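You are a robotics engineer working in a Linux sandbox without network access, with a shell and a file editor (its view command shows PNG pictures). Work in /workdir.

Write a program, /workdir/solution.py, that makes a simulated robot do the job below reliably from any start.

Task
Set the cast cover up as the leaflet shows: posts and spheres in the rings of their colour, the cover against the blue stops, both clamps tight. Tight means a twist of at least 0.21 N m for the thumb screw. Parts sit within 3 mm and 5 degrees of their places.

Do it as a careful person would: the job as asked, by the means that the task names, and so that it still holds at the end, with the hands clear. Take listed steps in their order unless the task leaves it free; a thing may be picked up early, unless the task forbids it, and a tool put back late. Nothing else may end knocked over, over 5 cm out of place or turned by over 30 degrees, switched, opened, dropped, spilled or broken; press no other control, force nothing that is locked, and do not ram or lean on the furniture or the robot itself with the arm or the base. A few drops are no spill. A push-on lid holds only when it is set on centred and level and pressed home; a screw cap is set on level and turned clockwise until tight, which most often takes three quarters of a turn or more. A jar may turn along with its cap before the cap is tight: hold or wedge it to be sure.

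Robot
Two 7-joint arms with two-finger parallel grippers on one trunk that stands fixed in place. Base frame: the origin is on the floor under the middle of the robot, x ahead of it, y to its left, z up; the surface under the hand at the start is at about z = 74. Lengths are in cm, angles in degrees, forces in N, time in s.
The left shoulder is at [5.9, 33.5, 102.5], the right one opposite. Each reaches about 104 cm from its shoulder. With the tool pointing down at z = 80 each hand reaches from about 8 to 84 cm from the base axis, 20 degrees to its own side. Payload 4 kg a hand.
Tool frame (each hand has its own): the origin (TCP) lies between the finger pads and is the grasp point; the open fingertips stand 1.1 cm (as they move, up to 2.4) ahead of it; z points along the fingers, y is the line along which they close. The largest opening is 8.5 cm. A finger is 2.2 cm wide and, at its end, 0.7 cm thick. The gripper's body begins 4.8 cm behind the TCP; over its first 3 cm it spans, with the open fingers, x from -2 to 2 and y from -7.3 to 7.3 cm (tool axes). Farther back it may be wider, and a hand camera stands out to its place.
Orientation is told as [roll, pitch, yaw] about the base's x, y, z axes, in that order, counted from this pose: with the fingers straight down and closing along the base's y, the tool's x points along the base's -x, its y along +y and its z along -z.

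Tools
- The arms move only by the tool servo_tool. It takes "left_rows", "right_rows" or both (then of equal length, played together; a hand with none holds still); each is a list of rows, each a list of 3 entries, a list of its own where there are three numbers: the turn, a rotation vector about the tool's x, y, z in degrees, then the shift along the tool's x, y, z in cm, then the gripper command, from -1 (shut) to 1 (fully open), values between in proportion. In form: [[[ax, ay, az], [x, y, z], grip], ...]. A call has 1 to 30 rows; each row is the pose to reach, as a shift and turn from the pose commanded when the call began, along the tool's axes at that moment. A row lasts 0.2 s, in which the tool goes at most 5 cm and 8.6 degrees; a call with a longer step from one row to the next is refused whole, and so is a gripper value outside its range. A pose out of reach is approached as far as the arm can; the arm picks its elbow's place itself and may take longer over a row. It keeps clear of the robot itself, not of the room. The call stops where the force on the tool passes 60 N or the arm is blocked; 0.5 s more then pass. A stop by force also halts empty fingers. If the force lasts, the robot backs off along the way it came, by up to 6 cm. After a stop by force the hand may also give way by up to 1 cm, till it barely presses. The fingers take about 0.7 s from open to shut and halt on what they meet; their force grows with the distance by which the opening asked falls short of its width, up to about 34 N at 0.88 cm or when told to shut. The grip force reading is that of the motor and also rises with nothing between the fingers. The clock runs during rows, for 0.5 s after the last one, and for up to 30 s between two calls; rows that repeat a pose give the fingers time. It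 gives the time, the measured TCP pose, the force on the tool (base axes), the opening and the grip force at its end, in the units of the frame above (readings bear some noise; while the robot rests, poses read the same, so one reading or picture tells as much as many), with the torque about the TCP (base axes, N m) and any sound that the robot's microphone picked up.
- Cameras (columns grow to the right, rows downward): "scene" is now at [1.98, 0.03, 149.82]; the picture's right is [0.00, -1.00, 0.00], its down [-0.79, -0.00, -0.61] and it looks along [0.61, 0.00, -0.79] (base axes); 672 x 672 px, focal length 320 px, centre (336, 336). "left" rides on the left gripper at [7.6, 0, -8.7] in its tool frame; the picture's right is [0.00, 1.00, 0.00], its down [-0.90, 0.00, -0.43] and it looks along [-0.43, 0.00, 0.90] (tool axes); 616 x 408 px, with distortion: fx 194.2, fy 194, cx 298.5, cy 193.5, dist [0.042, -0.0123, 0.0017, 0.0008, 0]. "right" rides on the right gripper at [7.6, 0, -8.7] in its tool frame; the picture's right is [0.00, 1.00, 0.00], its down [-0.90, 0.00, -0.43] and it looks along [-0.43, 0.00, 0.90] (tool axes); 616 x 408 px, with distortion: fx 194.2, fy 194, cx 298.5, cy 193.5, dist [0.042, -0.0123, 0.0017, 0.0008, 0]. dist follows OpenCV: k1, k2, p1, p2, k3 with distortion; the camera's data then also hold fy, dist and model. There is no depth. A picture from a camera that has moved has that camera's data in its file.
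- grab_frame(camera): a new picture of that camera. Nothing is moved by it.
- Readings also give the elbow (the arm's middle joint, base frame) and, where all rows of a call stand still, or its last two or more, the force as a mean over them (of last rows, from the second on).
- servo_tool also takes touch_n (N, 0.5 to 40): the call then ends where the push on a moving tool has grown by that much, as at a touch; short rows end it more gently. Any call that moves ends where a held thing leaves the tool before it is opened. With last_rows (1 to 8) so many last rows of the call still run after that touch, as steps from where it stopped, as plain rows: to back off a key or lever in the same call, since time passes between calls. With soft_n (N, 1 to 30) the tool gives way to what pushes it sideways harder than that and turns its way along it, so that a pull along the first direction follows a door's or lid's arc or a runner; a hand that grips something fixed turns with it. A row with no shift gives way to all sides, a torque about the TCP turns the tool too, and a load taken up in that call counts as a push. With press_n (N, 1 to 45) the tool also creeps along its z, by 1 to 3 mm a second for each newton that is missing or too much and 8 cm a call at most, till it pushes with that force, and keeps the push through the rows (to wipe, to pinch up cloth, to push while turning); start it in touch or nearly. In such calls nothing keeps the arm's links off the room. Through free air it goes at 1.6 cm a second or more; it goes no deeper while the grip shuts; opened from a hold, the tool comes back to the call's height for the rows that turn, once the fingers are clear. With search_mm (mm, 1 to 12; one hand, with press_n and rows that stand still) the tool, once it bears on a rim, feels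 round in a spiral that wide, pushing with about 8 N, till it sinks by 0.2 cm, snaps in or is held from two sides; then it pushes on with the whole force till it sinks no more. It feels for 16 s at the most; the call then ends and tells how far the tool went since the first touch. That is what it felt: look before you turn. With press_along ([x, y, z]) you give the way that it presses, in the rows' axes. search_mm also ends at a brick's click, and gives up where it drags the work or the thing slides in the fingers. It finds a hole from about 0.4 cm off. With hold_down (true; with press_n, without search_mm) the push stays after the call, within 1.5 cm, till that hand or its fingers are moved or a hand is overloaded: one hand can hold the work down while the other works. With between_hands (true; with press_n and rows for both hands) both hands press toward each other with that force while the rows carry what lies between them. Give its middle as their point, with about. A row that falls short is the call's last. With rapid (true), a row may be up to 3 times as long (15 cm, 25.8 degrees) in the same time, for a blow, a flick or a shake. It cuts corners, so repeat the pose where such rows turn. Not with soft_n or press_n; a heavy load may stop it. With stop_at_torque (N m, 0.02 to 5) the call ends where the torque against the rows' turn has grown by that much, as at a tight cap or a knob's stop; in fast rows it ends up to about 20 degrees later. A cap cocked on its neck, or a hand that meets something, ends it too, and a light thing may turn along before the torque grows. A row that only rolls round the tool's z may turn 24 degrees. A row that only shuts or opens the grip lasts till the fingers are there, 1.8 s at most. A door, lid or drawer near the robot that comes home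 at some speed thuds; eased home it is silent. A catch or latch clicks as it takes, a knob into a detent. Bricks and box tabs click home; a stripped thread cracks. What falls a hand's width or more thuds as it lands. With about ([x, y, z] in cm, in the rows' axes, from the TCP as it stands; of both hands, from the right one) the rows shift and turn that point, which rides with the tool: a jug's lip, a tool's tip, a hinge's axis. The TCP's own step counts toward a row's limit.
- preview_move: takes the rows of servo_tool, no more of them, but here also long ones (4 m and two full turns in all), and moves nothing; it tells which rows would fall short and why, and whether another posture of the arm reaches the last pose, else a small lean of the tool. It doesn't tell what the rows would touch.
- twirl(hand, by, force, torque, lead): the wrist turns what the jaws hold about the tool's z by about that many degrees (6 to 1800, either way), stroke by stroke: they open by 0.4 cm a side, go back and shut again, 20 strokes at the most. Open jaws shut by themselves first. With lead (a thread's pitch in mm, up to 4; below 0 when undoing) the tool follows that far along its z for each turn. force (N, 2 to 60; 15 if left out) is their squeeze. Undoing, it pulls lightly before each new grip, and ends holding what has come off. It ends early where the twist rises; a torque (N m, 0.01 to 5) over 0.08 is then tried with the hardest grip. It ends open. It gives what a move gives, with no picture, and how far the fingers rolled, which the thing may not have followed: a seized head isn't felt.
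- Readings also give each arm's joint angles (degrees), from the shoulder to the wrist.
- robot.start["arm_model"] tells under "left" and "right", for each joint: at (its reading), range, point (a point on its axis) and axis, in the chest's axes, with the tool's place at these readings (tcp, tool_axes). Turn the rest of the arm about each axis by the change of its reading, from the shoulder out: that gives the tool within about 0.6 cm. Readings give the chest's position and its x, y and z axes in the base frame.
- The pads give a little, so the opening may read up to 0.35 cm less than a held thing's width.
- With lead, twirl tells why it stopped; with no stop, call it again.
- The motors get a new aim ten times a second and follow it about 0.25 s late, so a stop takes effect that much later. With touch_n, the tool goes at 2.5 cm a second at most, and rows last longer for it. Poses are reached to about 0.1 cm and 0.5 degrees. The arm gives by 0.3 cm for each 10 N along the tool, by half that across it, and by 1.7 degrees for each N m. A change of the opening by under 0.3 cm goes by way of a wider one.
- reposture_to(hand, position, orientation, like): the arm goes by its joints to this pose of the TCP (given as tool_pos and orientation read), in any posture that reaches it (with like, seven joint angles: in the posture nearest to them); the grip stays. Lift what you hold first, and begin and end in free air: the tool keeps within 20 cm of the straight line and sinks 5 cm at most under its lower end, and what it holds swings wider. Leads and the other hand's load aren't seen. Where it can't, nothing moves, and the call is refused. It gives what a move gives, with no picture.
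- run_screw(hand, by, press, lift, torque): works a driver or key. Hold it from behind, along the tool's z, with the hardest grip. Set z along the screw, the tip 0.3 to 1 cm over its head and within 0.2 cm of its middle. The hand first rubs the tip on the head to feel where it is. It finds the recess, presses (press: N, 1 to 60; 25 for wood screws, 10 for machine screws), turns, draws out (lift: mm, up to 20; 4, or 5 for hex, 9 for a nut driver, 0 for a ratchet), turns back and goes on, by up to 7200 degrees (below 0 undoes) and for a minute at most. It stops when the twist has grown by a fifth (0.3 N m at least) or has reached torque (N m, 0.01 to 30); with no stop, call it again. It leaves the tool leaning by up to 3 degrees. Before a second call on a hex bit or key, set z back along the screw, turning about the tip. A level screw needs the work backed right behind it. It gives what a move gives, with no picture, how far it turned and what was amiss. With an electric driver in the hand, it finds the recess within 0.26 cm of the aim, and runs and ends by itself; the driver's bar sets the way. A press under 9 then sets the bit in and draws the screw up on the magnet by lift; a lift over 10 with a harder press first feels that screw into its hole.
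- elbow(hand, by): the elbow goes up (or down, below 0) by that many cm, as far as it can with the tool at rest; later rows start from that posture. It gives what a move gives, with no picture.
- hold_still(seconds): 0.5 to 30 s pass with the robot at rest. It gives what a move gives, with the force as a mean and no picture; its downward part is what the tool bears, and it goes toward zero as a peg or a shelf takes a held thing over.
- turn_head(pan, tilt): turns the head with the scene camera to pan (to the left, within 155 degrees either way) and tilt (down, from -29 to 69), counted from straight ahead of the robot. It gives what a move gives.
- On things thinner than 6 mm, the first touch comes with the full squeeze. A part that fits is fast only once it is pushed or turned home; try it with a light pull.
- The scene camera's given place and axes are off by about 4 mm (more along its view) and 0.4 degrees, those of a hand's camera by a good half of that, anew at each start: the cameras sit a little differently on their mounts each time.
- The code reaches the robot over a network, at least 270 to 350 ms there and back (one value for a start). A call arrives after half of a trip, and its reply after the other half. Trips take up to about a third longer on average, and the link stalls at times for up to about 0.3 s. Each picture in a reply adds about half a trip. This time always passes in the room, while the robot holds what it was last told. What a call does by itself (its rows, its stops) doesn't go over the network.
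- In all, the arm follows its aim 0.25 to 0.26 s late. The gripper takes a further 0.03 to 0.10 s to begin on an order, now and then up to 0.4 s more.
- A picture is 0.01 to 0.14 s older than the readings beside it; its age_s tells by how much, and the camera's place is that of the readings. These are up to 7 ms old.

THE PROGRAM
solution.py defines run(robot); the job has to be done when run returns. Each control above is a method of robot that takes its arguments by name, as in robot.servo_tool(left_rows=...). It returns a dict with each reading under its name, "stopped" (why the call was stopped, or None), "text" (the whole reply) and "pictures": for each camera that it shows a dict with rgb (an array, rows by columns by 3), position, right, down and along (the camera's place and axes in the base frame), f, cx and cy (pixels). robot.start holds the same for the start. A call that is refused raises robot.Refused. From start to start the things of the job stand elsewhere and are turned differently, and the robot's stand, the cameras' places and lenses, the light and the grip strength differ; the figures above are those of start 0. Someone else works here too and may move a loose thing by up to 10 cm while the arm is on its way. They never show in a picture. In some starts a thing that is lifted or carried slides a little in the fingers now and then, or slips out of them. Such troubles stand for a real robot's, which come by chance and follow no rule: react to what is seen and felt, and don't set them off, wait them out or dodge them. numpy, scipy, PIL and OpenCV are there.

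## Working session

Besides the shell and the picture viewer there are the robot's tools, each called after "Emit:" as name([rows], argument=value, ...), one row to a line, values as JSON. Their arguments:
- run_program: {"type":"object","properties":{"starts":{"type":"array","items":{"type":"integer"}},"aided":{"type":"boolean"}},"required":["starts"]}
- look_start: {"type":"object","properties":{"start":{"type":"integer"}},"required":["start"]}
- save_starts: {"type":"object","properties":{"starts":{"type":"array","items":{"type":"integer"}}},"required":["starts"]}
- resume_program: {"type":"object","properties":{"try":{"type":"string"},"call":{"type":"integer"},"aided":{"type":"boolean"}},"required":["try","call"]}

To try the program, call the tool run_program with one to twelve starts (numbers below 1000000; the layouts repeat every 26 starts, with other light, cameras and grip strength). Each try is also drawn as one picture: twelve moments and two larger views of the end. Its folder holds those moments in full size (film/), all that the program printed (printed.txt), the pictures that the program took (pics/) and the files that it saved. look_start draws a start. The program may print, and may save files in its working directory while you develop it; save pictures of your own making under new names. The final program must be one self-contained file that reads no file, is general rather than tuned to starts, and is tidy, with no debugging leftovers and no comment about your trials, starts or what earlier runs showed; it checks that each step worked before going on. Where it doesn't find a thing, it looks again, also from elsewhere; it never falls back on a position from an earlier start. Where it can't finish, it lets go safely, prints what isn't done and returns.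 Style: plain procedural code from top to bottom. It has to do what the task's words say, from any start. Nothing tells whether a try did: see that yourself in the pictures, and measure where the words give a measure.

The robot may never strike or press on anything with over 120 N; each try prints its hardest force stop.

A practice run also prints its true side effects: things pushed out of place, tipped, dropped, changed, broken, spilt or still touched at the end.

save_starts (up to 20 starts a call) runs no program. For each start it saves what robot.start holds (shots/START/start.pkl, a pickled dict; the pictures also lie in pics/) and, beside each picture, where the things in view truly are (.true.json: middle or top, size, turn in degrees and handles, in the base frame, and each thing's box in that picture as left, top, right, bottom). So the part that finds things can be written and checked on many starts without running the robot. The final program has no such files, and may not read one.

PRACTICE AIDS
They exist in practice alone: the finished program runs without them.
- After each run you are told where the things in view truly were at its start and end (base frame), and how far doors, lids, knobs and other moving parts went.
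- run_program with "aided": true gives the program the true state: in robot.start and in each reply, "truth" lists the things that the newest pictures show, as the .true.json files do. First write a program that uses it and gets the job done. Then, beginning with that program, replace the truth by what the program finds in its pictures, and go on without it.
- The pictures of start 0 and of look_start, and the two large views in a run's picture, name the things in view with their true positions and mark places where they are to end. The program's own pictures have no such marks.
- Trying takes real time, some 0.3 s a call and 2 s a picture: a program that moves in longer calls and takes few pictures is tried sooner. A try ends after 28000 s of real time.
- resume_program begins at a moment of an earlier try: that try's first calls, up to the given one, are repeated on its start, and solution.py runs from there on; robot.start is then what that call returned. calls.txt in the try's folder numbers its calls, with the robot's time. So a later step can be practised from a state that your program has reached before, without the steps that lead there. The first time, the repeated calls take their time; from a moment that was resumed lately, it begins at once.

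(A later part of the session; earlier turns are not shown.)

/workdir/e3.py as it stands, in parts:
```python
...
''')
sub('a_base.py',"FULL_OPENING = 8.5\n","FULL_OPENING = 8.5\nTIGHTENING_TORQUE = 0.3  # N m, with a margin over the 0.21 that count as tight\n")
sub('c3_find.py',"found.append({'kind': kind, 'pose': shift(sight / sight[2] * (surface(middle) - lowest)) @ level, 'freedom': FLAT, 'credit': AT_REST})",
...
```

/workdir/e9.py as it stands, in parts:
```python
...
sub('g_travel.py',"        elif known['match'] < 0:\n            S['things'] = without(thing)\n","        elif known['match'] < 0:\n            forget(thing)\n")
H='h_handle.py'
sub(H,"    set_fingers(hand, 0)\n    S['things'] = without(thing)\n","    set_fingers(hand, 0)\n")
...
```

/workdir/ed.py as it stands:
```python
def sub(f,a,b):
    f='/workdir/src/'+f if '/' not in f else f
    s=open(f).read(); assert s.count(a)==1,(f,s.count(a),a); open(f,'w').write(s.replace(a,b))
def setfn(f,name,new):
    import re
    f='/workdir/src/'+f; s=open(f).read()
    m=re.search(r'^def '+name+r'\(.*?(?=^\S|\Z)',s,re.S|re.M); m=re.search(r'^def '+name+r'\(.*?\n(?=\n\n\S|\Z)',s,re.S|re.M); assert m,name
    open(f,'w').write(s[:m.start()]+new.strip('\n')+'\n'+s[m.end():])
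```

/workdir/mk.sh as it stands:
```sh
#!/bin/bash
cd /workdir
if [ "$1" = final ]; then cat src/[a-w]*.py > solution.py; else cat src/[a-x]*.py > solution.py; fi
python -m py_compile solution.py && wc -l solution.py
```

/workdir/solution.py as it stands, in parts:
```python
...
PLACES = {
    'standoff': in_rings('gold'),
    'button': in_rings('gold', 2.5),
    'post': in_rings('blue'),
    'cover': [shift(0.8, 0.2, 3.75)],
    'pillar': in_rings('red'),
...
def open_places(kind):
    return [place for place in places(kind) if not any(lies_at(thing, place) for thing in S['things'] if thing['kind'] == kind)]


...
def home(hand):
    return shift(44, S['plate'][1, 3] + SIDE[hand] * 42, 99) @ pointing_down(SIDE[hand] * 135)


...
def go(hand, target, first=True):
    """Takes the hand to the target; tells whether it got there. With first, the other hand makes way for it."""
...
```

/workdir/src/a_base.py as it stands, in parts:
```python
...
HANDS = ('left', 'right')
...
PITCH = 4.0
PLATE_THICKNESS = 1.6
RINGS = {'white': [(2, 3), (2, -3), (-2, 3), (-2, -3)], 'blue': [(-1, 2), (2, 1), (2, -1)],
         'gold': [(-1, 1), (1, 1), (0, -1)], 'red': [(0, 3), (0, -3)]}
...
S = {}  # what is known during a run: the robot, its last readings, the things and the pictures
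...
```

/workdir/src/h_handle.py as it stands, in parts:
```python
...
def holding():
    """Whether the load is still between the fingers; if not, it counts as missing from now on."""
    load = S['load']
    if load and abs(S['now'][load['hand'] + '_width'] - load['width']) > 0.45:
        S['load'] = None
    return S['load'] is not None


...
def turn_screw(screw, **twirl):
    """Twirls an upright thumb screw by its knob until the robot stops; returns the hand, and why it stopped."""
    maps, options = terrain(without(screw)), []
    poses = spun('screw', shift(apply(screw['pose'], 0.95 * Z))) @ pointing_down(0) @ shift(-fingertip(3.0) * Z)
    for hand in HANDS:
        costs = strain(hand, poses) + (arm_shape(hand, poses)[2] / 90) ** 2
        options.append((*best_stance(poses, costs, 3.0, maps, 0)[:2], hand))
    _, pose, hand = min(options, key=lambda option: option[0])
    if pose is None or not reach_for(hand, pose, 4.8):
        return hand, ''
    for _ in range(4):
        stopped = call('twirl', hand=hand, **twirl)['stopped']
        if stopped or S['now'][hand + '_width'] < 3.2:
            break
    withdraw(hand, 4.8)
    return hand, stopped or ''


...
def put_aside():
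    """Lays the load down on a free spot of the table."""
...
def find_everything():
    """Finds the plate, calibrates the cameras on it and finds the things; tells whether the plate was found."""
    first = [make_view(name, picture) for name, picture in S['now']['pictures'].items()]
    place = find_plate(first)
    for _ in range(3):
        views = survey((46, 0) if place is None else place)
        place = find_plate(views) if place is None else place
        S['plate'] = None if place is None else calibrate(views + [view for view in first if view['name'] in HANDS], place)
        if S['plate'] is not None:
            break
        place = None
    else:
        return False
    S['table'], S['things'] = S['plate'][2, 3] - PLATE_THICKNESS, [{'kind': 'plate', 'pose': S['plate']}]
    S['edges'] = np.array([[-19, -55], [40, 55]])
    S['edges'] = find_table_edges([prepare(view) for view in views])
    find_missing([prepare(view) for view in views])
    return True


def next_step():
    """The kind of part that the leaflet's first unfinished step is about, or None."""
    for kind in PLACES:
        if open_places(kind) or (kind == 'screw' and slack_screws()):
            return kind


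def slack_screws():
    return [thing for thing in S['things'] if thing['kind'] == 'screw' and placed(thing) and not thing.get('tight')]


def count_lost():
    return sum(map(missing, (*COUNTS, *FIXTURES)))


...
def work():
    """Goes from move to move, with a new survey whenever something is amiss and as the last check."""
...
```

```bash
cd /workdir; cat src/g_travel.py
```

```text
# ---------------------------------------------------------------- travelling clear of everything

HAND_BALLS = np.array([(0, 0, -1, 5), (0, 0, -8, 7.5), (7, 0, -11, 4.5), (2, 0, -16, 7), (0, 0, -24, 6), (0, 0, -32, 7)])
REST_POSTURE = np.array([-34.0, 10, -45, 103, 8, 69, 77])


def hands_apart(poses, other):
    """The least room between a hand at any of these poses and the other hand."""
    balls = (np.reshape(poses, (-1, 4, 4))[:, :3] @ np.c_[HAND_BALLS[:, :3], np.ones(len(HAND_BALLS))].T).transpose(0, 2, 1)
    return (norm(balls[:, :, None] - apply(other, HAND_BALLS[:, :3]), axis=-1) - HAND_BALLS[:, 3, None] - HAND_BALLS[:, 3]).min()


def carried(hand):
    """Points on the hand and on what it holds, in the tool frame."""
    points = list(hand_skin(round(max(S['opening'][hand], S['now'][hand + '_width']), 0)))
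    if S['load'] and S['load']['hand'] == hand:
        points.append(apply(S['load']['grip'], part_skin(S['load']['kind'])))
    return np.vstack(points)


def route(hand, target):
    """The cheapest way to the target over everything on the table, and whether the joints allow it."""
    heights, points, start, routes = terrain(S['things'])[TRAVEL], carried(hand), tool(hand), []
    if norm((target - start)[:2, 3]) > 10:
        heights = np.maximum(heights, S['table'] + 6)
    for extra_roll, bow, turning in product((0, 360), (0, 10, 20), ((0, 1), (0, 0.5), (0.5, 1))):
        poses = sweep(start, target, extra_roll, turning)
        poses[:, 0, 3] -= bow * np.sin(np.linspace(0, np.pi, len(poses))) ** 0.5
        needed = poses[:, 2, 3] + np.maximum(0, 1.5 - headroom(points, poses, heights))
        needed[1:-1] = np.max([needed[:-2], needed[1:-1], needed[2:]], axis=0)
        needed = np.minimum(np.maximum.accumulate(needed), np.maximum.accumulate(needed[::-1])[::-1])
        cost = (needed - poses[:, 2, 3]).max() + bow + 0.02 * extra_roll + 4 * (turning != (0, 1))
        poses[:, 2, 3] = needed
        routes.append((cost + 25 * (hands_apart(poses, tool(OTHER[hand])) < 3), poses))
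    routes.sort(key=lambda option: option[0])
    for _, poses in routes:
        if within_joints(hand, [*sweep(start, poses[0])[::10], *poses, *sweep(poses[-1], target)[::10]]):
            return poses, True
    return min((poses for _, poses in routes), key=lambda poses: abs(np.unwrap(arm_shape(hand, poses)[2], period=360)).max() // 30), False


def pose_error(hand, target):
    return norm(target[:3, 3] - tool(hand)[:3, 3]), angle_between(tool(hand), target)


def touching(hand):
    return norm(S['now'][hand + '_wrist_force']) > 12


def settle(hand, target, tries=3, within=0.08):
    """Corrects the hand's pose until it is at the target; tells whether it came near it."""
    for _ in range(tries):
        distance, angle = pose_error(hand, target)
        if (distance < within and angle < 8 * within) or touching(hand) or follow({hand: [target]}, rest=1)['stopped']:
            break
    distance, angle = pose_error(hand, target)
    return distance < 0.5 + within and angle < 4 and not touching(hand)


def travel(hand, poses, target):
    """Up to the poses, along them and down to the target; tells whether the hand got there."""
    for path in [poses[0]], poses, [target]:
        if len(path) > 1 or pose_error(hand, path[0])[0] > 0.7:
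            if follow({hand: path})['stopped'] or touching(hand) or np.greater(pose_error(hand, path[-1]), (2, 10)).any():
                return False
    return settle(hand, target, within=0.5)


def home(hand):
    return shift(44, S['plate'][1, 3] + SIDE[hand] * 42, 99) @ pointing_down(SIDE[hand] * 135)


def blocked(hand, poses):
    """Whether these poses take the hand too near to the other one."""
    other = tool(OTHER[hand])
    return hands_apart(poses, other) < min(3, hands_apart(tool(hand), other) - 0.5)


def go(hand, target, first=True):
    """Takes the hand to the target; tells whether it got there. With first, the other hand makes way for it."""
    other, loaded = OTHER[hand], holding()
    if np.less(pose_error(hand, target), (0.5, 3)).all():
        return True
    for again in False, True:
        poses, allowed = route(hand, target)
        if again or not allowed:
            unwind(hand)
            poses, _ = route(hand, target)
        if first and (again or blocked(hand, [*poses, target])) and not go(other, home(other), first=False):
            go(hand, home(hand), first=False)
            go(other, home(other), first=False)
            poses, _ = route(hand, target)
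        if blocked(hand, [*poses, target]):
            break
        if travel(hand, poses, target):
            return True
        if loaded and not holding():
            return False
    S['failures'].append((hand, target))
    return False


def reposture(hand, angles):
    """Takes the arm to these joint angles; tells whether it got there."""
    pose = arm(hand, angles)[0] @ turn(Y * 180)
    orientation = Rotation.from_matrix(pose[:3, :3]).as_euler('xyz', degrees=True)
    reply = call('reposture_to', hand=hand, position=pose[:3, 3].tolist(), orientation=orientation.tolist(), like=angles.tolist())
    return not reply['stopped']


def unwind(hand):
    """Brings the arm back to its plain posture, high above the table; a wrist that is bent backward gets there in steps."""
    raised = shift(Z * max(0, 97 - apply(tool(hand), carried(hand))[:, 2].min())) @ tool(hand)
    follow({hand: [raised, shift(X * min(0, S['plate'][0, 3] + 2 - raised[0, 3])) @ raised] if S['plate'] is not None else [raised]})
    if not reposture(hand, REST_POSTURE):
        for wrist in np.linspace(S['now'][hand + '_joint angles'][4:], REST_POSTURE[4:], 5):
            reposture(hand, np.r_[REST_POSTURE[:4], wrist])


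# ---------------------------------------------------------------- looking

# Survey stations of the left camera: x and y from the plate, yaw and lean. The right one mirrors them in another order.
STATIONS = [(0, 26, 90, 35), (-12, 10, 170, 0), (-19, 28, 180, 0), (-9, 47, 180, 0), (-1, 33, 200, 0), (14, 46, 180, 25),
            (17, 32, 180, 40), (11, 24, 180, 15), (14, 9, 180, 20), (0, 13, 170, 0)]
RIGHT_ORDER = (0, 2, 1, 9, 8, 7, 6, 5, 4, 3)


def snap(hand):
    return make_view(hand, call('grab_frame', camera=hand)['pictures'][hand])


def survey(middle):
    """Pictures of the whole table from both hands; each new survey stands a little elsewhere."""
    offset = np.array([(0, 0), (4, 4), (-3, 2), (2, -2)][S['surveys'] % 4])
    S['surveys'] += 1
    views = []
    for hand in sorted(HANDS, key=lambda hand: SIDE[hand] * tool(hand)[1, 3]):
        S['opening'][hand] = FULL_OPENING
        unwind(hand)
    for pair in zip(STATIONS, [STATIONS[i] for i in RIGHT_ORDER]):
        paths = {}
        for hand, (x, y, yaw, lean) in zip(HANDS, pair):
            camera = shift(np.clip(middle[0] + x + offset[0], 36, 62 + 0.45 * lean), middle[1] + SIDE[hand] * (y + offset[1]), 100)
            paths[hand] = sweep(tool(hand), camera @ pointing_down(SIDE[hand] * yaw, lean) @ shift(-CAMERA_IN_TOOL))
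        follow(paths, rest=1)
        views += [snap(hand) for hand in HANDS]
    return views


def revise(things, views):
    """Fits these things anew to the views, and forgets those that are not there any more."""
    for thing in things:
        backs = nearest_views([backdrop(view, without(thing)) for view in views], centre(thing))
        known = judged(fit(thing, backs, (4, 3, 2, 2)), backs)
        if known['outline'] <= 20:
            continue
        other = refit(thing, backs)
        needed = 1.15 * known['score'] + 0.2 if known.get('credit', 1) > 1 and not known['sunk'] else 0
        if convincing(other) and other['score'] > needed and merit_of(other) > merit_of(known) and norm(centre(other) - centre(thing)) < 3:
            thing.update({'credit': 1, **other})
        elif known['match'] < min(0, 0.15 - known['support']):
            forget(thing)
        elif convincing(known) and norm(apply(known['pose'] - thing['pose'], spine(thing['kind'])[0]), axis=1).max() > 0.12:
            thing.update(known)


def search():
    """Surveys the table anew, checks the parts that the cover doesn't hide and looks for what is missing."""
    views = [prepare(view) for view in survey(S['plate'][:2, 3])]
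    S['things'] = without(*[thing for thing in loose_parts() if thing['kind'] == 'cover'])
    find_large(views)
    hidden = () if open_places('cover') else ('standoff', 'button')
    revise([thing for thing in S['things'] if thing['kind'] in PLACES and thing['kind'] not in hidden], views)
    find_missing(views)


def inspect(thing, hand, stance):
    """Two close pictures of the thing, the last from this stance; tells whether it is still known."""
    aside = stance[:3, 1] * (1, 1, 0) * 7
    beside = min((shift(side * aside) @ stance for side in (1, -1)),
                 key=lambda pose: min(strain(hand, pose), 50) + 0.05 * norm((pose - tool(hand))[:3, 3]))
    beside = shift(Z * max(0, 1.5 - headroom(carried(hand), beside, terrain(S['things'])[TRAVEL]))) @ beside
    views = []
    for pose in beside, stance:
        go(hand, pose)
        views.append(prepare(snap(hand)))
    revise([thing, *[other for other in loose_parts() if other is not thing and spacing(thing, other) < 4]], views)
    if any(missing(kind) for kind in COUNTS):
        find_missing(views)
    return any(other is thing for other in S['things'])


def watch(hand, point, poses):
    """Sets the other hand's camera beside the point, clear of the hand's poses; tells whether it got there."""
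    other, heights = OTHER[hand], terrain(S['things'])[TRAVEL]
    lowest = max(96, tool(hand)[2, 3] + 7 * holding())
    best, best_cost = None, 12
    for yaw, distance, rise in product(range(0, 360, 15), (21, 26), (0, 3)):
        facing = pointing_down(yaw, 56)
        toward = unit(facing[:3, 2] * (1, 1, 0))
        pose = shift(*(point - distance * toward)[:2], lowest + rise) @ facing @ shift(-CAMERA_IN_TOOL)
        cost = (strain(other, pose) + 2 * (1 - abs(toward @ poses[0][:3, 1])) + 0.2 * (distance - 21) + 0.2 * rise
                + 3 * beyond(SIDE[other] * toward[1], -1, -0.5) + 0.01 * angle_between(tool(other), pose))
        if cost < best_cost and hands_apart(poses, pose) > 3.5 and headroom(carried(other), pose, heights) > 1:
            best, best_cost = pose, cost
    if best is None:
        return False
    if max(pose_error(other, best)) < 3 or go(other, best, first=False):
        return True
    return go(other, home(other), first=False) and go(other, best, first=False)
```

```bash
cd /workdir; cp -r src old/src_023pre; python - <<'E'
from ed import *
sub('a_base.py',"PLATE_THICKNESS = 1.6\n","ROUGH_TABLE_HEIGHT, PLATE_THICKNESS = 74.0, 1.6\n")
sub('c1_views.py',"75.6","ROUGH_TABLE_HEIGHT + PLATE_THICKNESS")
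sub('h_handle.py',"""    S['edges'] = np.array([[-19, -55], [40, 55]])
""","""    S['edges'] = np.array([[-19, -55], [40, 55]])  # the stretch that the survey covers, until the edges are found in it
""")
sub('h_handle.py',"""    work()
    for hand in HANDS:
        go(hand, home(hand))
    print('Done.' if next_step() is None else f'Not done: the leaflet\\'s steps from the {next_step()} on.')
""","""    try:
        work()
    finally:
        if holding():
            put_aside()
        for hand in HANDS:
            go(hand, home(hand))
        print('Not done: ' + ', '.join(left_to_do()) + '.' if left_to_do() else 'Done.')
""")
sub('h_handle.py',"""def count_lost():""","""def left_to_do():
    counts = [(len(open_places(kind)), f'{kind} to set') for kind in PLACES] + [(len(slack_screws()), 'screw to tighten')]
    return [f'{count} {job}' for count, job in counts if count]


def count_lost():""")
E
sed -n 38,60p src/c1_views.py; grep -n "def find_table_edges" -A28 src/*.py | cut -c1-200; ./mk.sh final; python -m pyflakes solution.py 2>/dev/null; grep -n "open(\|log(\|truth" solution.py
```

```text
def find_plate(views):
    """The plate's rough x, y, z and yaw, from the pattern of its coloured rings, or None."""
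    cell, kernel = 0.3, np.ones((5, 5))
    grid = level_grid(np.arange(20, 90, cell), np.arange(-50, 50, cell), ROUGH_TABLE_HEIGHT + PLATE_THICKNESS)
    template = ring_template(7, cell, 0.25)
    response = dict.fromkeys(RINGS, 0)
    for view in views:
        image = sample(view['rgb'], project(view, grid), 120)
        dark = np.clip((115 - cv2.morphologyEx(image.mean(2), cv2.MORPH_OPEN, kernel)) / 25, 0, 1)
        for colour, contrast in ring_contrasts(image).items():
            lines = np.clip(cv2.morphologyEx(contrast, cv2.MORPH_TOPHAT, kernel) / 50, 0, 1) * dark
            response[colour] += cv2.filter2D(lines, -1, template / template.sum())
    best, place = 3, None
    for yaw in range(-45, 46):
        total = 0
        for colour, holes in RINGS.items():
            for i, j in holes:
                dx, dy, _ = apply(turn(Z * yaw), [i, j, 0]) * PITCH / cell
                total += cv2.warpAffine(response[colour], np.float32([[1, 0, -dy], [0, 1, -dx]]), grid.shape[1::-1])
        if total.max() > best:
            best, place = total.max(), np.r_[grid[np.unravel_index(total.argmax(), total.shape)], yaw]
src/c3_find.py:8:def find_table_edges(views):
src/c3_find.py-9-    """The table's corners in the plate's frame, from where the pictures show its colour."""
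src/c3_find.py-10-    grid = level_grid(np.arange(-40, 70, 0.5), np.arange(-90, 90, 0.5), -PLATE_THICKNESS)
src/c3_find.py-11-    tan = 0
src/c3_find.py-12-    for view in views:
src/c3_find.py-13-        colours = sample(view['colour'], project(view, apply(S['plate'], grid)), 9)
src/c3_find.py-14-        tan = tan + (likelihood(colours, MATERIAL['table']) > likelihood(colours, MATERIAL['print']) + 2)
src/c3_find.py-15-    _, regions, sizes, _ = cv2.connectedComponentsWithStats(cv2.morphologyEx(np.uint8(tan > 0), cv2.MORPH_OPEN, np.ones((5, 5))))
src/c3_find.py-16-    top = regions == 1 + sizes[1:, cv2.CC_STAT_AREA].argmax()
src/c3_find.py-17-    xs, ys = grid[top.sum(1) > 30, 0, 0], grid[0, top.sum(0) > 30, 1]
src/c3_find.py-18-    return np.array([[xs[0], ys[0]], [xs[-1], ys[-1]]])
src/c3_find.py-19-
src/c3_find.py-20-
src/c3_find.py-21-def votes(backs, material, grid):
src/c3_find.py-22-    """The mean evidence for the material at the grid's points, over the views that see them."""
src/c3_find.py-23-    total, seen = np.zeros((2, grid.shape[2], *grid.shape[:2]), np.float32)
src/c3_find.py-24-    for back in backs:
src/c3_find.py-25-        view = back['view']
src/c3_find.py-26-        height = np.float32(view['pose'][2, 3] + back['depth'] * view['slope'] + 99 * (back['materials'] == MATERIAL['robot']))
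src/c3_find.py-27-        weight = np.minimum(1, 35 / np.maximum(back['depth'], 1)) ** 2
src/c3_find.py-28-        image = cv2.merge([evidence(back, np.s_[:, :], material) * weight, weight, height - 200])
src/c3_find.py-29-        for k, start in enumerate(grid[0, 0]):
src/c3_find.py-30-            steps = np.c_[grid[0, 1, k] - start, grid[1, 0, k] - start, start - view['pose'][:3, 3]]
src/c3_find.py-31-            steps = view['lens'] @ view['pose'][:3, :3].T @ steps
src/c3_find.py-32-            layer = cv2.warpPerspective(image, steps, grid.shape[1::-1], flags=cv2.WARP_INVERSE_MAP | cv2.INTER_NEAREST)
src/c3_find.py-33-            ahead = steps[2, 0] * np.arange(grid.shape[1]) + (steps[2, 1] * np.arange(len(grid)) + steps[2, 2])[:, None]
src/c3_find.py-34-            visible = (layer[..., 2] + 200 < start[2] + 0.3) & (ahead > 3)
src/c3_find.py-35-            total[k] += layer[..., 0] * visible
src/c3_find.py-36-            seen[k] += layer[..., 1] * visible
1981 solution.py
116:COLOUR_PEAKS = -np.log(COLOUR_SPREADS).sum(1)
434:    view['colour'] = np.dstack([np.log((red + green + blue) / 3.09), (red - blue) / (red + blue),
```

```bash
cd /workdir; python - <<'E'
from ed import *
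sub('h_handle.py',"""    finally:
        if holding():
            put_aside()
        for hand in HANDS:
            go(hand, home(hand))
        print('Not done: ' + ', '.join(left_to_do()) + '.' if left_to_do() else 'Done.')
""","""    except Exception as error:
        print(f'The work was broken off by {error!r}.')
    if holding():
        put_aside()
    for hand in HANDS:
        go(hand, home(hand))
    print('Not done: ' + ', '.join(left_to_do()) + '.' if left_to_do() else 'Done.')
""")
E
./mk.sh final; tail -32 solution.py; cp solution.py old/final_023.py; free -m
```

```text
1982 solution.py
    """Goes from move to move, with a new survey whenever something is amiss and as the last check."""
    if count_lost():
        search()
    for _ in range(90):
        kind, lost, done = next_step(), count_lost(), count_done()
        smooth = kind is not None and advance(kind)
        S['idle'] = 0 if count_done() > done else S['idle'] + 1
        if not smooth or count_lost() > lost:
            search()
            if next_step() is None or S['idle'] > 16:
                return


def run(robot):
    start = robot.start
    S.clear()
    S.update(robot=robot, now=start, arms=start['arm_model'], chest=start['chest position'],
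             plate=None, things=[], load=None, failures=[], forgotten=[], surveys=0, idle=0, hand='left', tan={},
             opening=dict.fromkeys(HANDS, FULL_OPENING), mounts={name: np.eye(4) for name in start['pictures']},
             shoulder={hand: np.add(start['chest position'], start['arm_model'][hand]['point'][1]) for hand in HANDS})
    if not find_everything():
        print('Not done: the fixture plate was not found.')
        return
    try:
        work()
    except Exception as error:
        print(f'The work was broken off by {error!r}.')
    if holding():
        put_aside()
    for hand in HANDS:
        go(hand, home(hand))
    print('Not done: ' + ', '.join(left_to_do()) + '.' if left_to_do() else 'Done.')
               total        used        free      shared  buff/cache   available
Mem:            3984         349        3505          13         365        3635
Swap:              0           0           0
```

Emit:
run_program(starts=[250,277,313,345,372,411])

```text
start 250: the program ran to its end; ended at 1410 s after 549 calls; force stops 0; side effects: none; picture: runs/023_start250/film.png
truly, at the start (base frame, cm): standoff middle [33.5, 9.4, 75.9], turned 26.0 degrees; rest button middle [41.5, 42.8, 76.1], turned 163.0 degrees; standoff middle [39.2, 47.7, 75.9], turned 51.0 degrees; rest button middle [47.9, 45.1, 75.0], turned 101.0 degrees; standoff middle [60.5, 17.1, 75.9], turned 13.0 degrees; rest button middle [38.8, 24.2, 75.0], turned 140.0 degrees; stop post middle [46.2, 39.7, 77.8], turned -90.0 degrees; stop post middle [46.2, 34.5, 77.8], turned -90.0 degrees; stop post middle [52.4, 25.5, 75.0], turned 179.0 degrees; datum sphere middle [40.9, -10.4, 77.3], turned 50.0 degrees; datum sphere middle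 [35.6, -29.4, 77.3], turned 63.0 degrees; datum sphere middle [49.3, -22.6, 77.3], turned -179.0 degrees; datum sphere middle [51.7, -30.9, 75.0], turned -9.0 degrees; cast gearbox cover middle [59.3, 37.7, 75.7], turned -68.0 degrees; heel pillar middle [61.7, -2.7, 77.3], turned -139.0 degrees; clamp strap middle [50.3, 1.4, 76.2], turned -112.0 degrees
truly, at the end (base frame, cm): stop post middle [43.0, 14.0, 77.4], turned -135.0 degrees; stop post middle [55.0, 10.0, 77.5], turned -120.0 degrees; stop post middle [55.0, 2.0, 77.5], turned 102.0 degrees; datum sphere middle [39.0, 18.0, 77.6], turned -61.0 degrees; datum sphere middle [39.0, -6.0, 77.6], turned 19.0 degrees; datum sphere middle [55.0, 18.0, 77.6], turned 119.0 degrees; datum sphere middle [55.0, -6.0, 77.6], turned 110.0 degrees; cast gearbox cover middle [47.9, 6.1, 81.0], turned -90.0 degrees; heel pillar middle [47.0, -6.0, 77.6], turned 80.0 degrees; clamp strap middle [47.0, -2.3, 80.6], turned -91.0 degrees; heel pillar middle [47.0, 18.0, 77.6], turned -166.0 degrees; clamp strap middle [47.0, 14.2, 80.6], turned 90.0 degrees; thumb screw middle [47.0, -2.0, 79.0], turned 146.0 degrees; thumb screw middle [47.0, 14.0, 79.0], turned 123.0 degrees; sphere holder middle [43.0, -22.5, 75.0], turned -90.0 degrees; standoff holder middle [41.0, 34.5, 75.0], turned -90.0 degrees
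Done.

start 277: the program ran to its end; ended at 1368 s after 560 calls; force stops 0; side effects: none; picture: runs/023_start277/film.png
truly, at the start (base frame, cm): standoff middle [50.3, 27.9, 75.9], turned 19.0 degrees; rest button middle [35.0, 37.2, 75.0], turned 118.0 degrees; standoff middle [55.3, -10.0, 75.9], turned 1.0 degrees; rest button middle [35.0, 12.0, 75.0], turned 130.0 degrees; standoff middle [25.7, -5.5, 75.9], turned -66.0 degrees; rest button middle [48.0, 32.7, 75.0], turned -77.0 degrees; stop post middle [49.9, 22.5, 77.1], turned 59.0 degrees; stop post middle [56.1, 18.0, 77.1], turned -56.0 degrees; stop post middle [44.9, 12.2, 77.1], turned 111.0 degrees; datum sphere middle [30.1, -13.6, 77.3], turned -136.0 degrees; datum sphere middle [35.4, -37.7, 78.0], turned -90.0 degrees; datum sphere middle [56.0, -16.0, 77.3], turned -4.0 degrees; datum sphere middle [40.6, -32.6, 78.0], turned 65.0 degrees; cast gearbox cover middle [60.5, 28.6, 75.7], turned -92.0 degrees; heel pillar middle [43.1, -46.8, 77.3], turned 179.0 degrees; clamp strap middle [39.4, -15.3, 76.2], turned -116.0 degrees
truly, at the end (base frame, cm): stop post middle [38.0, 4.0, 77.5], turned 28.0 degrees; stop post middle [50.0, 0.0, 77.4], turned 149.0 degrees; stop post middle [50.0, -8.0, 77.4], turned 45.0 degrees; datum sphere middle [34.0, 8.0, 77.6], turned 28.0 degrees; datum sphere middle [34.0, -16.0, 77.6], turned -75.0 degrees; datum sphere middle [50.0, 8.0, 77.6], turned -93.0 degrees; datum sphere middle [50.0, -16.0, 77.6], turned 79.0 degrees; cast gearbox cover middle [42.8, -3.7, 81.0], turned -90.0 degrees; heel pillar middle [42.0, 8.0, 77.6], turned -170.0 degrees; clamp strap middle [42.0, -12.3, 80.6], turned -90.0 degrees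; heel pillar middle [42.0, -16.0, 77.6], turned -147.0 degrees; clamp strap middle [42.0, 4.3, 80.6], turned 90.0 degrees; thumb screw middle [42.0, 4.0, 79.0], turned 171.0 degrees; thumb screw middle [42.0, -12.0, 79.0], turned 178.0 degrees; clamp holder middle [53.0, -32.5, 75.8], turned -90.0 degrees; sphere holder middle [38.0, -32.5, 75.0], turned -90.0 degrees
Done.

start 313: the program ran to its end; ended at 1616 s after 708 calls; force stops 0; side effects: none; picture: runs/023_start313/film.png
truly, at the start (base frame, cm): standoff middle [30.5, 15.7, 75.9], turned 8.0 degrees; rest button middle [48.2, 45.7, 75.0], turned 82.0 degrees; standoff middle [30.4, 31.7, 75.9], turned -121.0 degrees; rest button middle [38.1, 24.7, 75.0], turned -1.0 degrees; standoff middle [33.0, 1.6, 75.9], turned -130.0 degrees; rest button middle [55.0, 26.1, 74.8], turned 16.0 degrees; stop post middle [57.2, 35.9, 75.0], turned 64.0 degrees; stop post middle [51.8, 33.1, 75.0], turned -114.0 degrees; stop post middle [62.3, 21.2, 77.1], turned 69.0 degrees; datum sphere middle [33.0, -16.1, 77.3], turned -115.0 degrees; datum sphere middle [48.2, -40.1, 77.3], turned -159.0 degrees; datum sphere middle [45.6, -22.5, 78.0], turned -90.0 degrees; datum sphere middle [31.3, -26.5, 77.3], turned -46.0 degrees; cast gearbox cover middle [66.0, 41.4, 75.7], turned -117.0 degrees; heel pillar middle [39.8, -34.8, 77.3], turned 166.0 degrees; clamp strap middle [63.6, -33.0, 74.6], turned 12.0 degrees
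truly, at the end (base frame, cm): standoff middle [43.0, 10.0, 76.2], turned 114.0 degrees; stop post middle [43.0, 14.0, 77.5], turned -5.0 degrees; stop post middle [55.0, 2.0, 77.5], turned 128.0 degrees; stop post middle [55.0, 10.0, 77.5], turned -29.0 degrees; datum sphere middle [55.0, 18.0, 77.6], turned 152.0 degrees; datum sphere middle [55.0, -6.0, 77.6], turned 155.0 degrees; datum sphere middle [39.0, 18.0, 77.6], turned -89.0 degrees; datum sphere middle [39.0, -6.0, 77.6], turned -64.0 degrees; cast gearbox cover middle [47.9, 6.2, 81.0], turned -90.0 degrees; heel pillar middle [47.0, 17.9, 77.6], turned 101.0 degrees; clamp strap middle [47.0, 14.2, 80.6], turned 90.0 degrees; heel pillar middle [47.0, -6.0, 77.6], turned 146.0 degrees; clamp strap middle [47.0, -2.3, 80.6], turned -90.0 degrees; thumb screw middle [47.0, -2.0, 79.0], turned 127.0 degrees; thumb screw middle [47.0, 14.0, 79.0], turned -178.0 degrees; sphere holder middle [43.0, -22.5, 75.0], turned -90.0 degrees
Done.

start 345: the program ran to its end; ended at 1487 s after 634 calls; force stops 0; side effects: none; picture: runs/023_start345/film.png
truly, at the start (base frame, cm): standoff middle [40.4, 8.7, 75.9], turned 74.0 degrees; rest button middle [31.0, 12.0, 75.0], turned 152.0 degrees; standoff middle [30.2, 20.9, 75.9], turned 70.0 degrees; rest button middle [31.7, 5.7, 75.0], turned -13.0 degrees; standoff middle [47.7, 6.0, 76.3], turned -41.0 degrees; rest button middle [40.8, 33.2, 75.0], turned 179.0 degrees; stop post middle [49.6, 36.0, 77.1], turned 88.0 degrees; stop post middle [63.3, 5.6, 77.1], turned 27.0 degrees; stop post middle [52.9, 19.5, 77.1], turned -162.0 degrees; datum sphere middle [36.6, -38.1, 78.0], turned -98.0 degrees; datum sphere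 middle [35.4, -54.3, 77.3], turned 135.0 degrees; datum sphere middle [52.1, -26.2, 77.3], turned -74.0 degrees; datum sphere middle [51.2, -50.4, 77.3], turned -106.0 degrees; cast gearbox cover middle [65.6, 26.0, 75.7], turned 124.0 degrees; heel pillar middle [33.9, -27.1, 75.0], turned -27.0 degrees; clamp strap middle [40.6, -16.7, 76.2], turned 56.0 degrees
truly, at the end (base frame, cm): stop post middle [43.0, -1.0, 77.5], turned 26.0 degrees; stop post middle [55.0, -13.0, 77.4], turned 79.0 degrees; stop post middle [55.0, -5.0, 77.5], turned 75.0 degrees; datum sphere middle [39.0, 3.0, 77.6], turned 96.0 degrees; datum sphere middle [39.0, -21.0, 77.6], turned -132.0 degrees; datum sphere middle [55.0, 3.0, 77.6], turned -156.0 degrees; datum sphere middle [55.0, -21.0, 77.6], turned -169.0 degrees; cast gearbox cover middle [47.9, -8.7, 81.0], turned -90.0 degrees; heel pillar middle [47.0, 3.0, 77.6], turned -102.0 degrees; clamp strap middle [47.0, -17.2, 80.6], turned -90.0 degrees; heel pillar middle [47.0, -21.0, 77.6], turned 36.0 degrees; clamp strap middle [46.9, -0.8, 80.6], turned 89.0 degrees; thumb screw middle [47.0, -17.0, 79.0], turned 115.0 degrees; thumb screw middle [47.0, -1.0, 79.0], turned -43.0 degrees; sphere holder middle [39.2, -38.5, 75.0], turned -98.0 degrees; standoff holder middle [41.0, 19.5, 75.0], turned -90.0 degrees
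Done.

start 372: the program ran to its end; ended at 3997 s after 2189 calls; force stops 0; side effects: none; picture: runs/023_start372/film.png
truly, at the start (base frame, cm): standoff middle [50.6, 48.8, 75.9], turned 111.0 degrees; rest button middle [45.4, 36.4, 75.0], turned -7.0 degrees; standoff middle [78.3, 0.8, 75.0], turned 77.0 degrees; rest button middle [77.7, 42.8, 75.0], turned -62.0 degrees; standoff middle [79.3, 16.2, 75.9], turned 154.0 degrees; rest button middle [49.6, 25.1, 75.0], turned 33.0 degrees; stop post middle [68.5, 47.9, 77.1], turned -65.0 degrees; stop post middle [61.2, 34.5, 77.8], turned -90.0 degrees; stop post middle [48.8, 17.1, 77.1], turned -18.0 degrees; datum sphere middle [45.7, -1.3, 77.3], turned 6.0 degrees; datum sphere middle [49.4, -26.7, 77.3], turned -161.0 degrees; datum sphere middle [61.7, -24.9, 78.0], turned -86.0 degrees; datum sphere middle [62.1, -30.1, 78.0], turned -86.0 degrees; cast gearbox cover middle [73.8, 33.6, 75.7], turned -90.0 degrees; heel pillar middle [74.0, -33.5, 77.3], turned -108.0 degrees; clamp strap middle [74.5, -10.0, 74.6], turned -120.0 degrees
truly, at the end (base frame, cm): stop post middle [58.0, 14.0, 77.4], turned -119.0 degrees; stop post middle [70.0, 10.0, 77.5], turned -15.0 degrees; stop post middle [70.0, 2.0, 77.4], turned 61.0 degrees; datum sphere middle [45.7, -1.3, 77.3], turned 6.0 degrees; datum sphere middle [49.4, -26.7, 77.3], turned -161.0 degrees; datum sphere middle [61.7, -24.9, 78.0], turned -86.0 degrees; datum sphere middle [62.1, -30.1, 78.0], turned -86.0 degrees; cast gearbox cover middle [62.8, 5.9, 81.0], turned -90.0 degrees; heel pillar middle [62.0, -6.0, 77.6], turned -69.0 degrees; clamp strap middle [62.0, -2.3, 80.6], turned -89.0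 degrees; heel pillar middle [62.2, 18.0, 78.1], turned -73.0 degrees; clamp strap middle [62.2, 14.1, 81.3], turned 90.0 degrees; thumb screw middle [61.6, -40.8, 75.0], turned 83.0 degrees; thumb screw middle [86.2, -14.4, 75.0], turned 36.0 degrees; standoff holder middle [56.0, 34.5, 75.0], turned -90.0 degrees; sphere holder middle [59.1, -25.1, 75.0], turned -86.0 degrees
Not done: 1 strap to set, 2 screw to set, 4 sphere to set.

start 411: the program ran to its end; ended at 1678 s after 753 calls; force stops 0; side effects: none; picture: runs/023_start411/film.png
truly, at the start (base frame, cm): standoff middle [55.7, 22.4, 75.9], turned -141.0 degrees; rest button middle [30.6, 30.4, 75.0], turned -47.0 degrees; standoff middle [46.4, 52.8, 75.9], turned -66.0 degrees; rest button middle [50.5, 28.0, 75.0], turned -169.0 degrees; standoff middle [35.4, 29.6, 75.0], turned -177.0 degrees; rest button middle [62.9, 37.1, 75.0], turned -142.0 degrees; stop post middle [26.1, 51.8, 77.1], turned 82.0 degrees; stop post middle [41.2, 39.5, 77.8], turned -90.0 degrees; stop post middle [30.0, 25.1, 77.1], turned -70.0 degrees; datum sphere middle [33.9, -18.4, 78.0], turned -90.0 degrees; datum sphere middle [29.4, -30.7, 77.3], turned 68.0 degrees; datum sphere middle [39.1, -18.4, 78.0], turned -90.0 degrees; datum sphere middle [37.0, -35.7, 77.3], turned -24.0 degrees; cast gearbox cover middle [53.8, 38.7, 75.7], turned -90.0 degrees; heel pillar middle [46.7, -16.5, 77.3], turned 106.0 degrees; clamp strap middle [56.1, -8.0, 75.6], turned 48.0 degrees
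truly, at the end (base frame, cm): stop post middle [38.0, 19.0, 77.4], turned -68.0 degrees; stop post middle [50.0, 15.0, 77.4], turned 150.0 degrees; stop post middle [50.0, 7.0, 77.4], turned 139.0 degrees; datum sphere middle [50.0, 23.0, 77.6], turned -180.0 degrees; datum sphere middle [34.0, 23.0, 77.6], turned -114.0 degrees; datum sphere middle [34.0, -1.0, 77.6], turned 96.0 degrees; datum sphere middle [50.0, -1.0, 77.6], turned -21.0 degrees; cast gearbox cover middle [42.8, 11.2, 81.0], turned -90.0 degrees; heel pillar middle [42.0, -1.0, 77.6], turned -7.0 degrees; clamp strap middle [42.0, 2.7, 80.6], turned -90.0 degrees; heel pillar middle [42.0, 23.0, 77.6], turned -157.0 degrees; clamp strap middle [42.0, 19.3, 80.6], turned 89.0 degrees; thumb screw middle [42.0, 3.0, 79.0], turned 162.0 degrees; thumb screw middle [42.0, 19.0, 79.0], turned -46.0 degrees; sphere holder middle [36.5, -18.4, 75.0], turned -90.0 degrees; standoff holder middle [36.0, 39.5, 75.0], turned -90.0 degrees
Done.
```

```bash
cd /workdir; ls runs/023_start372 | head; cat runs/023_start372/printed.txt; wc -l runs/023_start372/calls.txt; ls runs/023_start372/pics | wc -l; head -5 runs/023_start372/calls.txt | cut -c1-300; cat rec.py res.py
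```

```text
calls.txt
film
film.png
pics
printed.txt
solution.py
Not done: 1 strap to set, 2 screw to set, 4 sphere to set.
2189 runs/023_start372/calls.txt
1302
1 1.7 s servo_tool
2 6.4 s reposture_to
3 7.5 s servo_tool
4 11.7 s reposture_to
5 14.1 s servo_tool
from dev import *
import json
def records(run):
    out=[]
    with open(f'/workdir/runs/{run}/rec.pkl','rb') as f:
        while True:
            try: out.append(pickle.load(f))
            except Exception: return out
def restore(r):
    S.clear(); S['forgotten']=[]; S['idle']=0; S.update(pickle.loads(pickle.dumps(r['S'])))
def view_of(run,R,n):
    r=next(r for r in R if r['tag']=='pic' and r['n']==n); keep=S.get('now'); S['now']=r['now']
    k=[x['n'] for x in R if x['tag']=='pic'].index(n)
    fs=sorted(glob.glob(f'/workdir/runs/{run}/pics/*.png'),key=lambda g:int(os.path.basename(g).split('_')[0]))
    f=fs[len(fs)-sum(x['tag']=='pic' for x in R)+k]
    assert np.allclose(json.load(open(f[:-3]+'json'))['position'],r['pic']['position'],atol=0.02),f
    v=make_view(r['hand'],dict(r['pic'],rgb=np.array(Image.open(f).convert('RGB')))); v['n']=n; v['truth']=r['truth']; S['now']=keep
    return v
# usage: res.py run n [code] : builds solution.py that goes on from the plan record at call n
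from rec import *
import subprocess,zlib,base64
run,n=sys.argv[1],int(sys.argv[2]); r=[r for r in records(run) if r['tag']=='plan' and r['n']==n][0]
subprocess.run('./mk.sh',shell=True)
code=sys.argv[3] if len(sys.argv)>3 else 'work()'
open('solution.py','a').write('\nimport zlib, base64\n_N0 = %d\n_STATE = zlib.decompress(base64.b64decode(%r))\ndef _resumed():\n%s\n'%(n,base64.b64encode(zlib.compress(pickle.dumps(r['S']))),'\n'.join('    '+l for l in code.split('\n'))))
```

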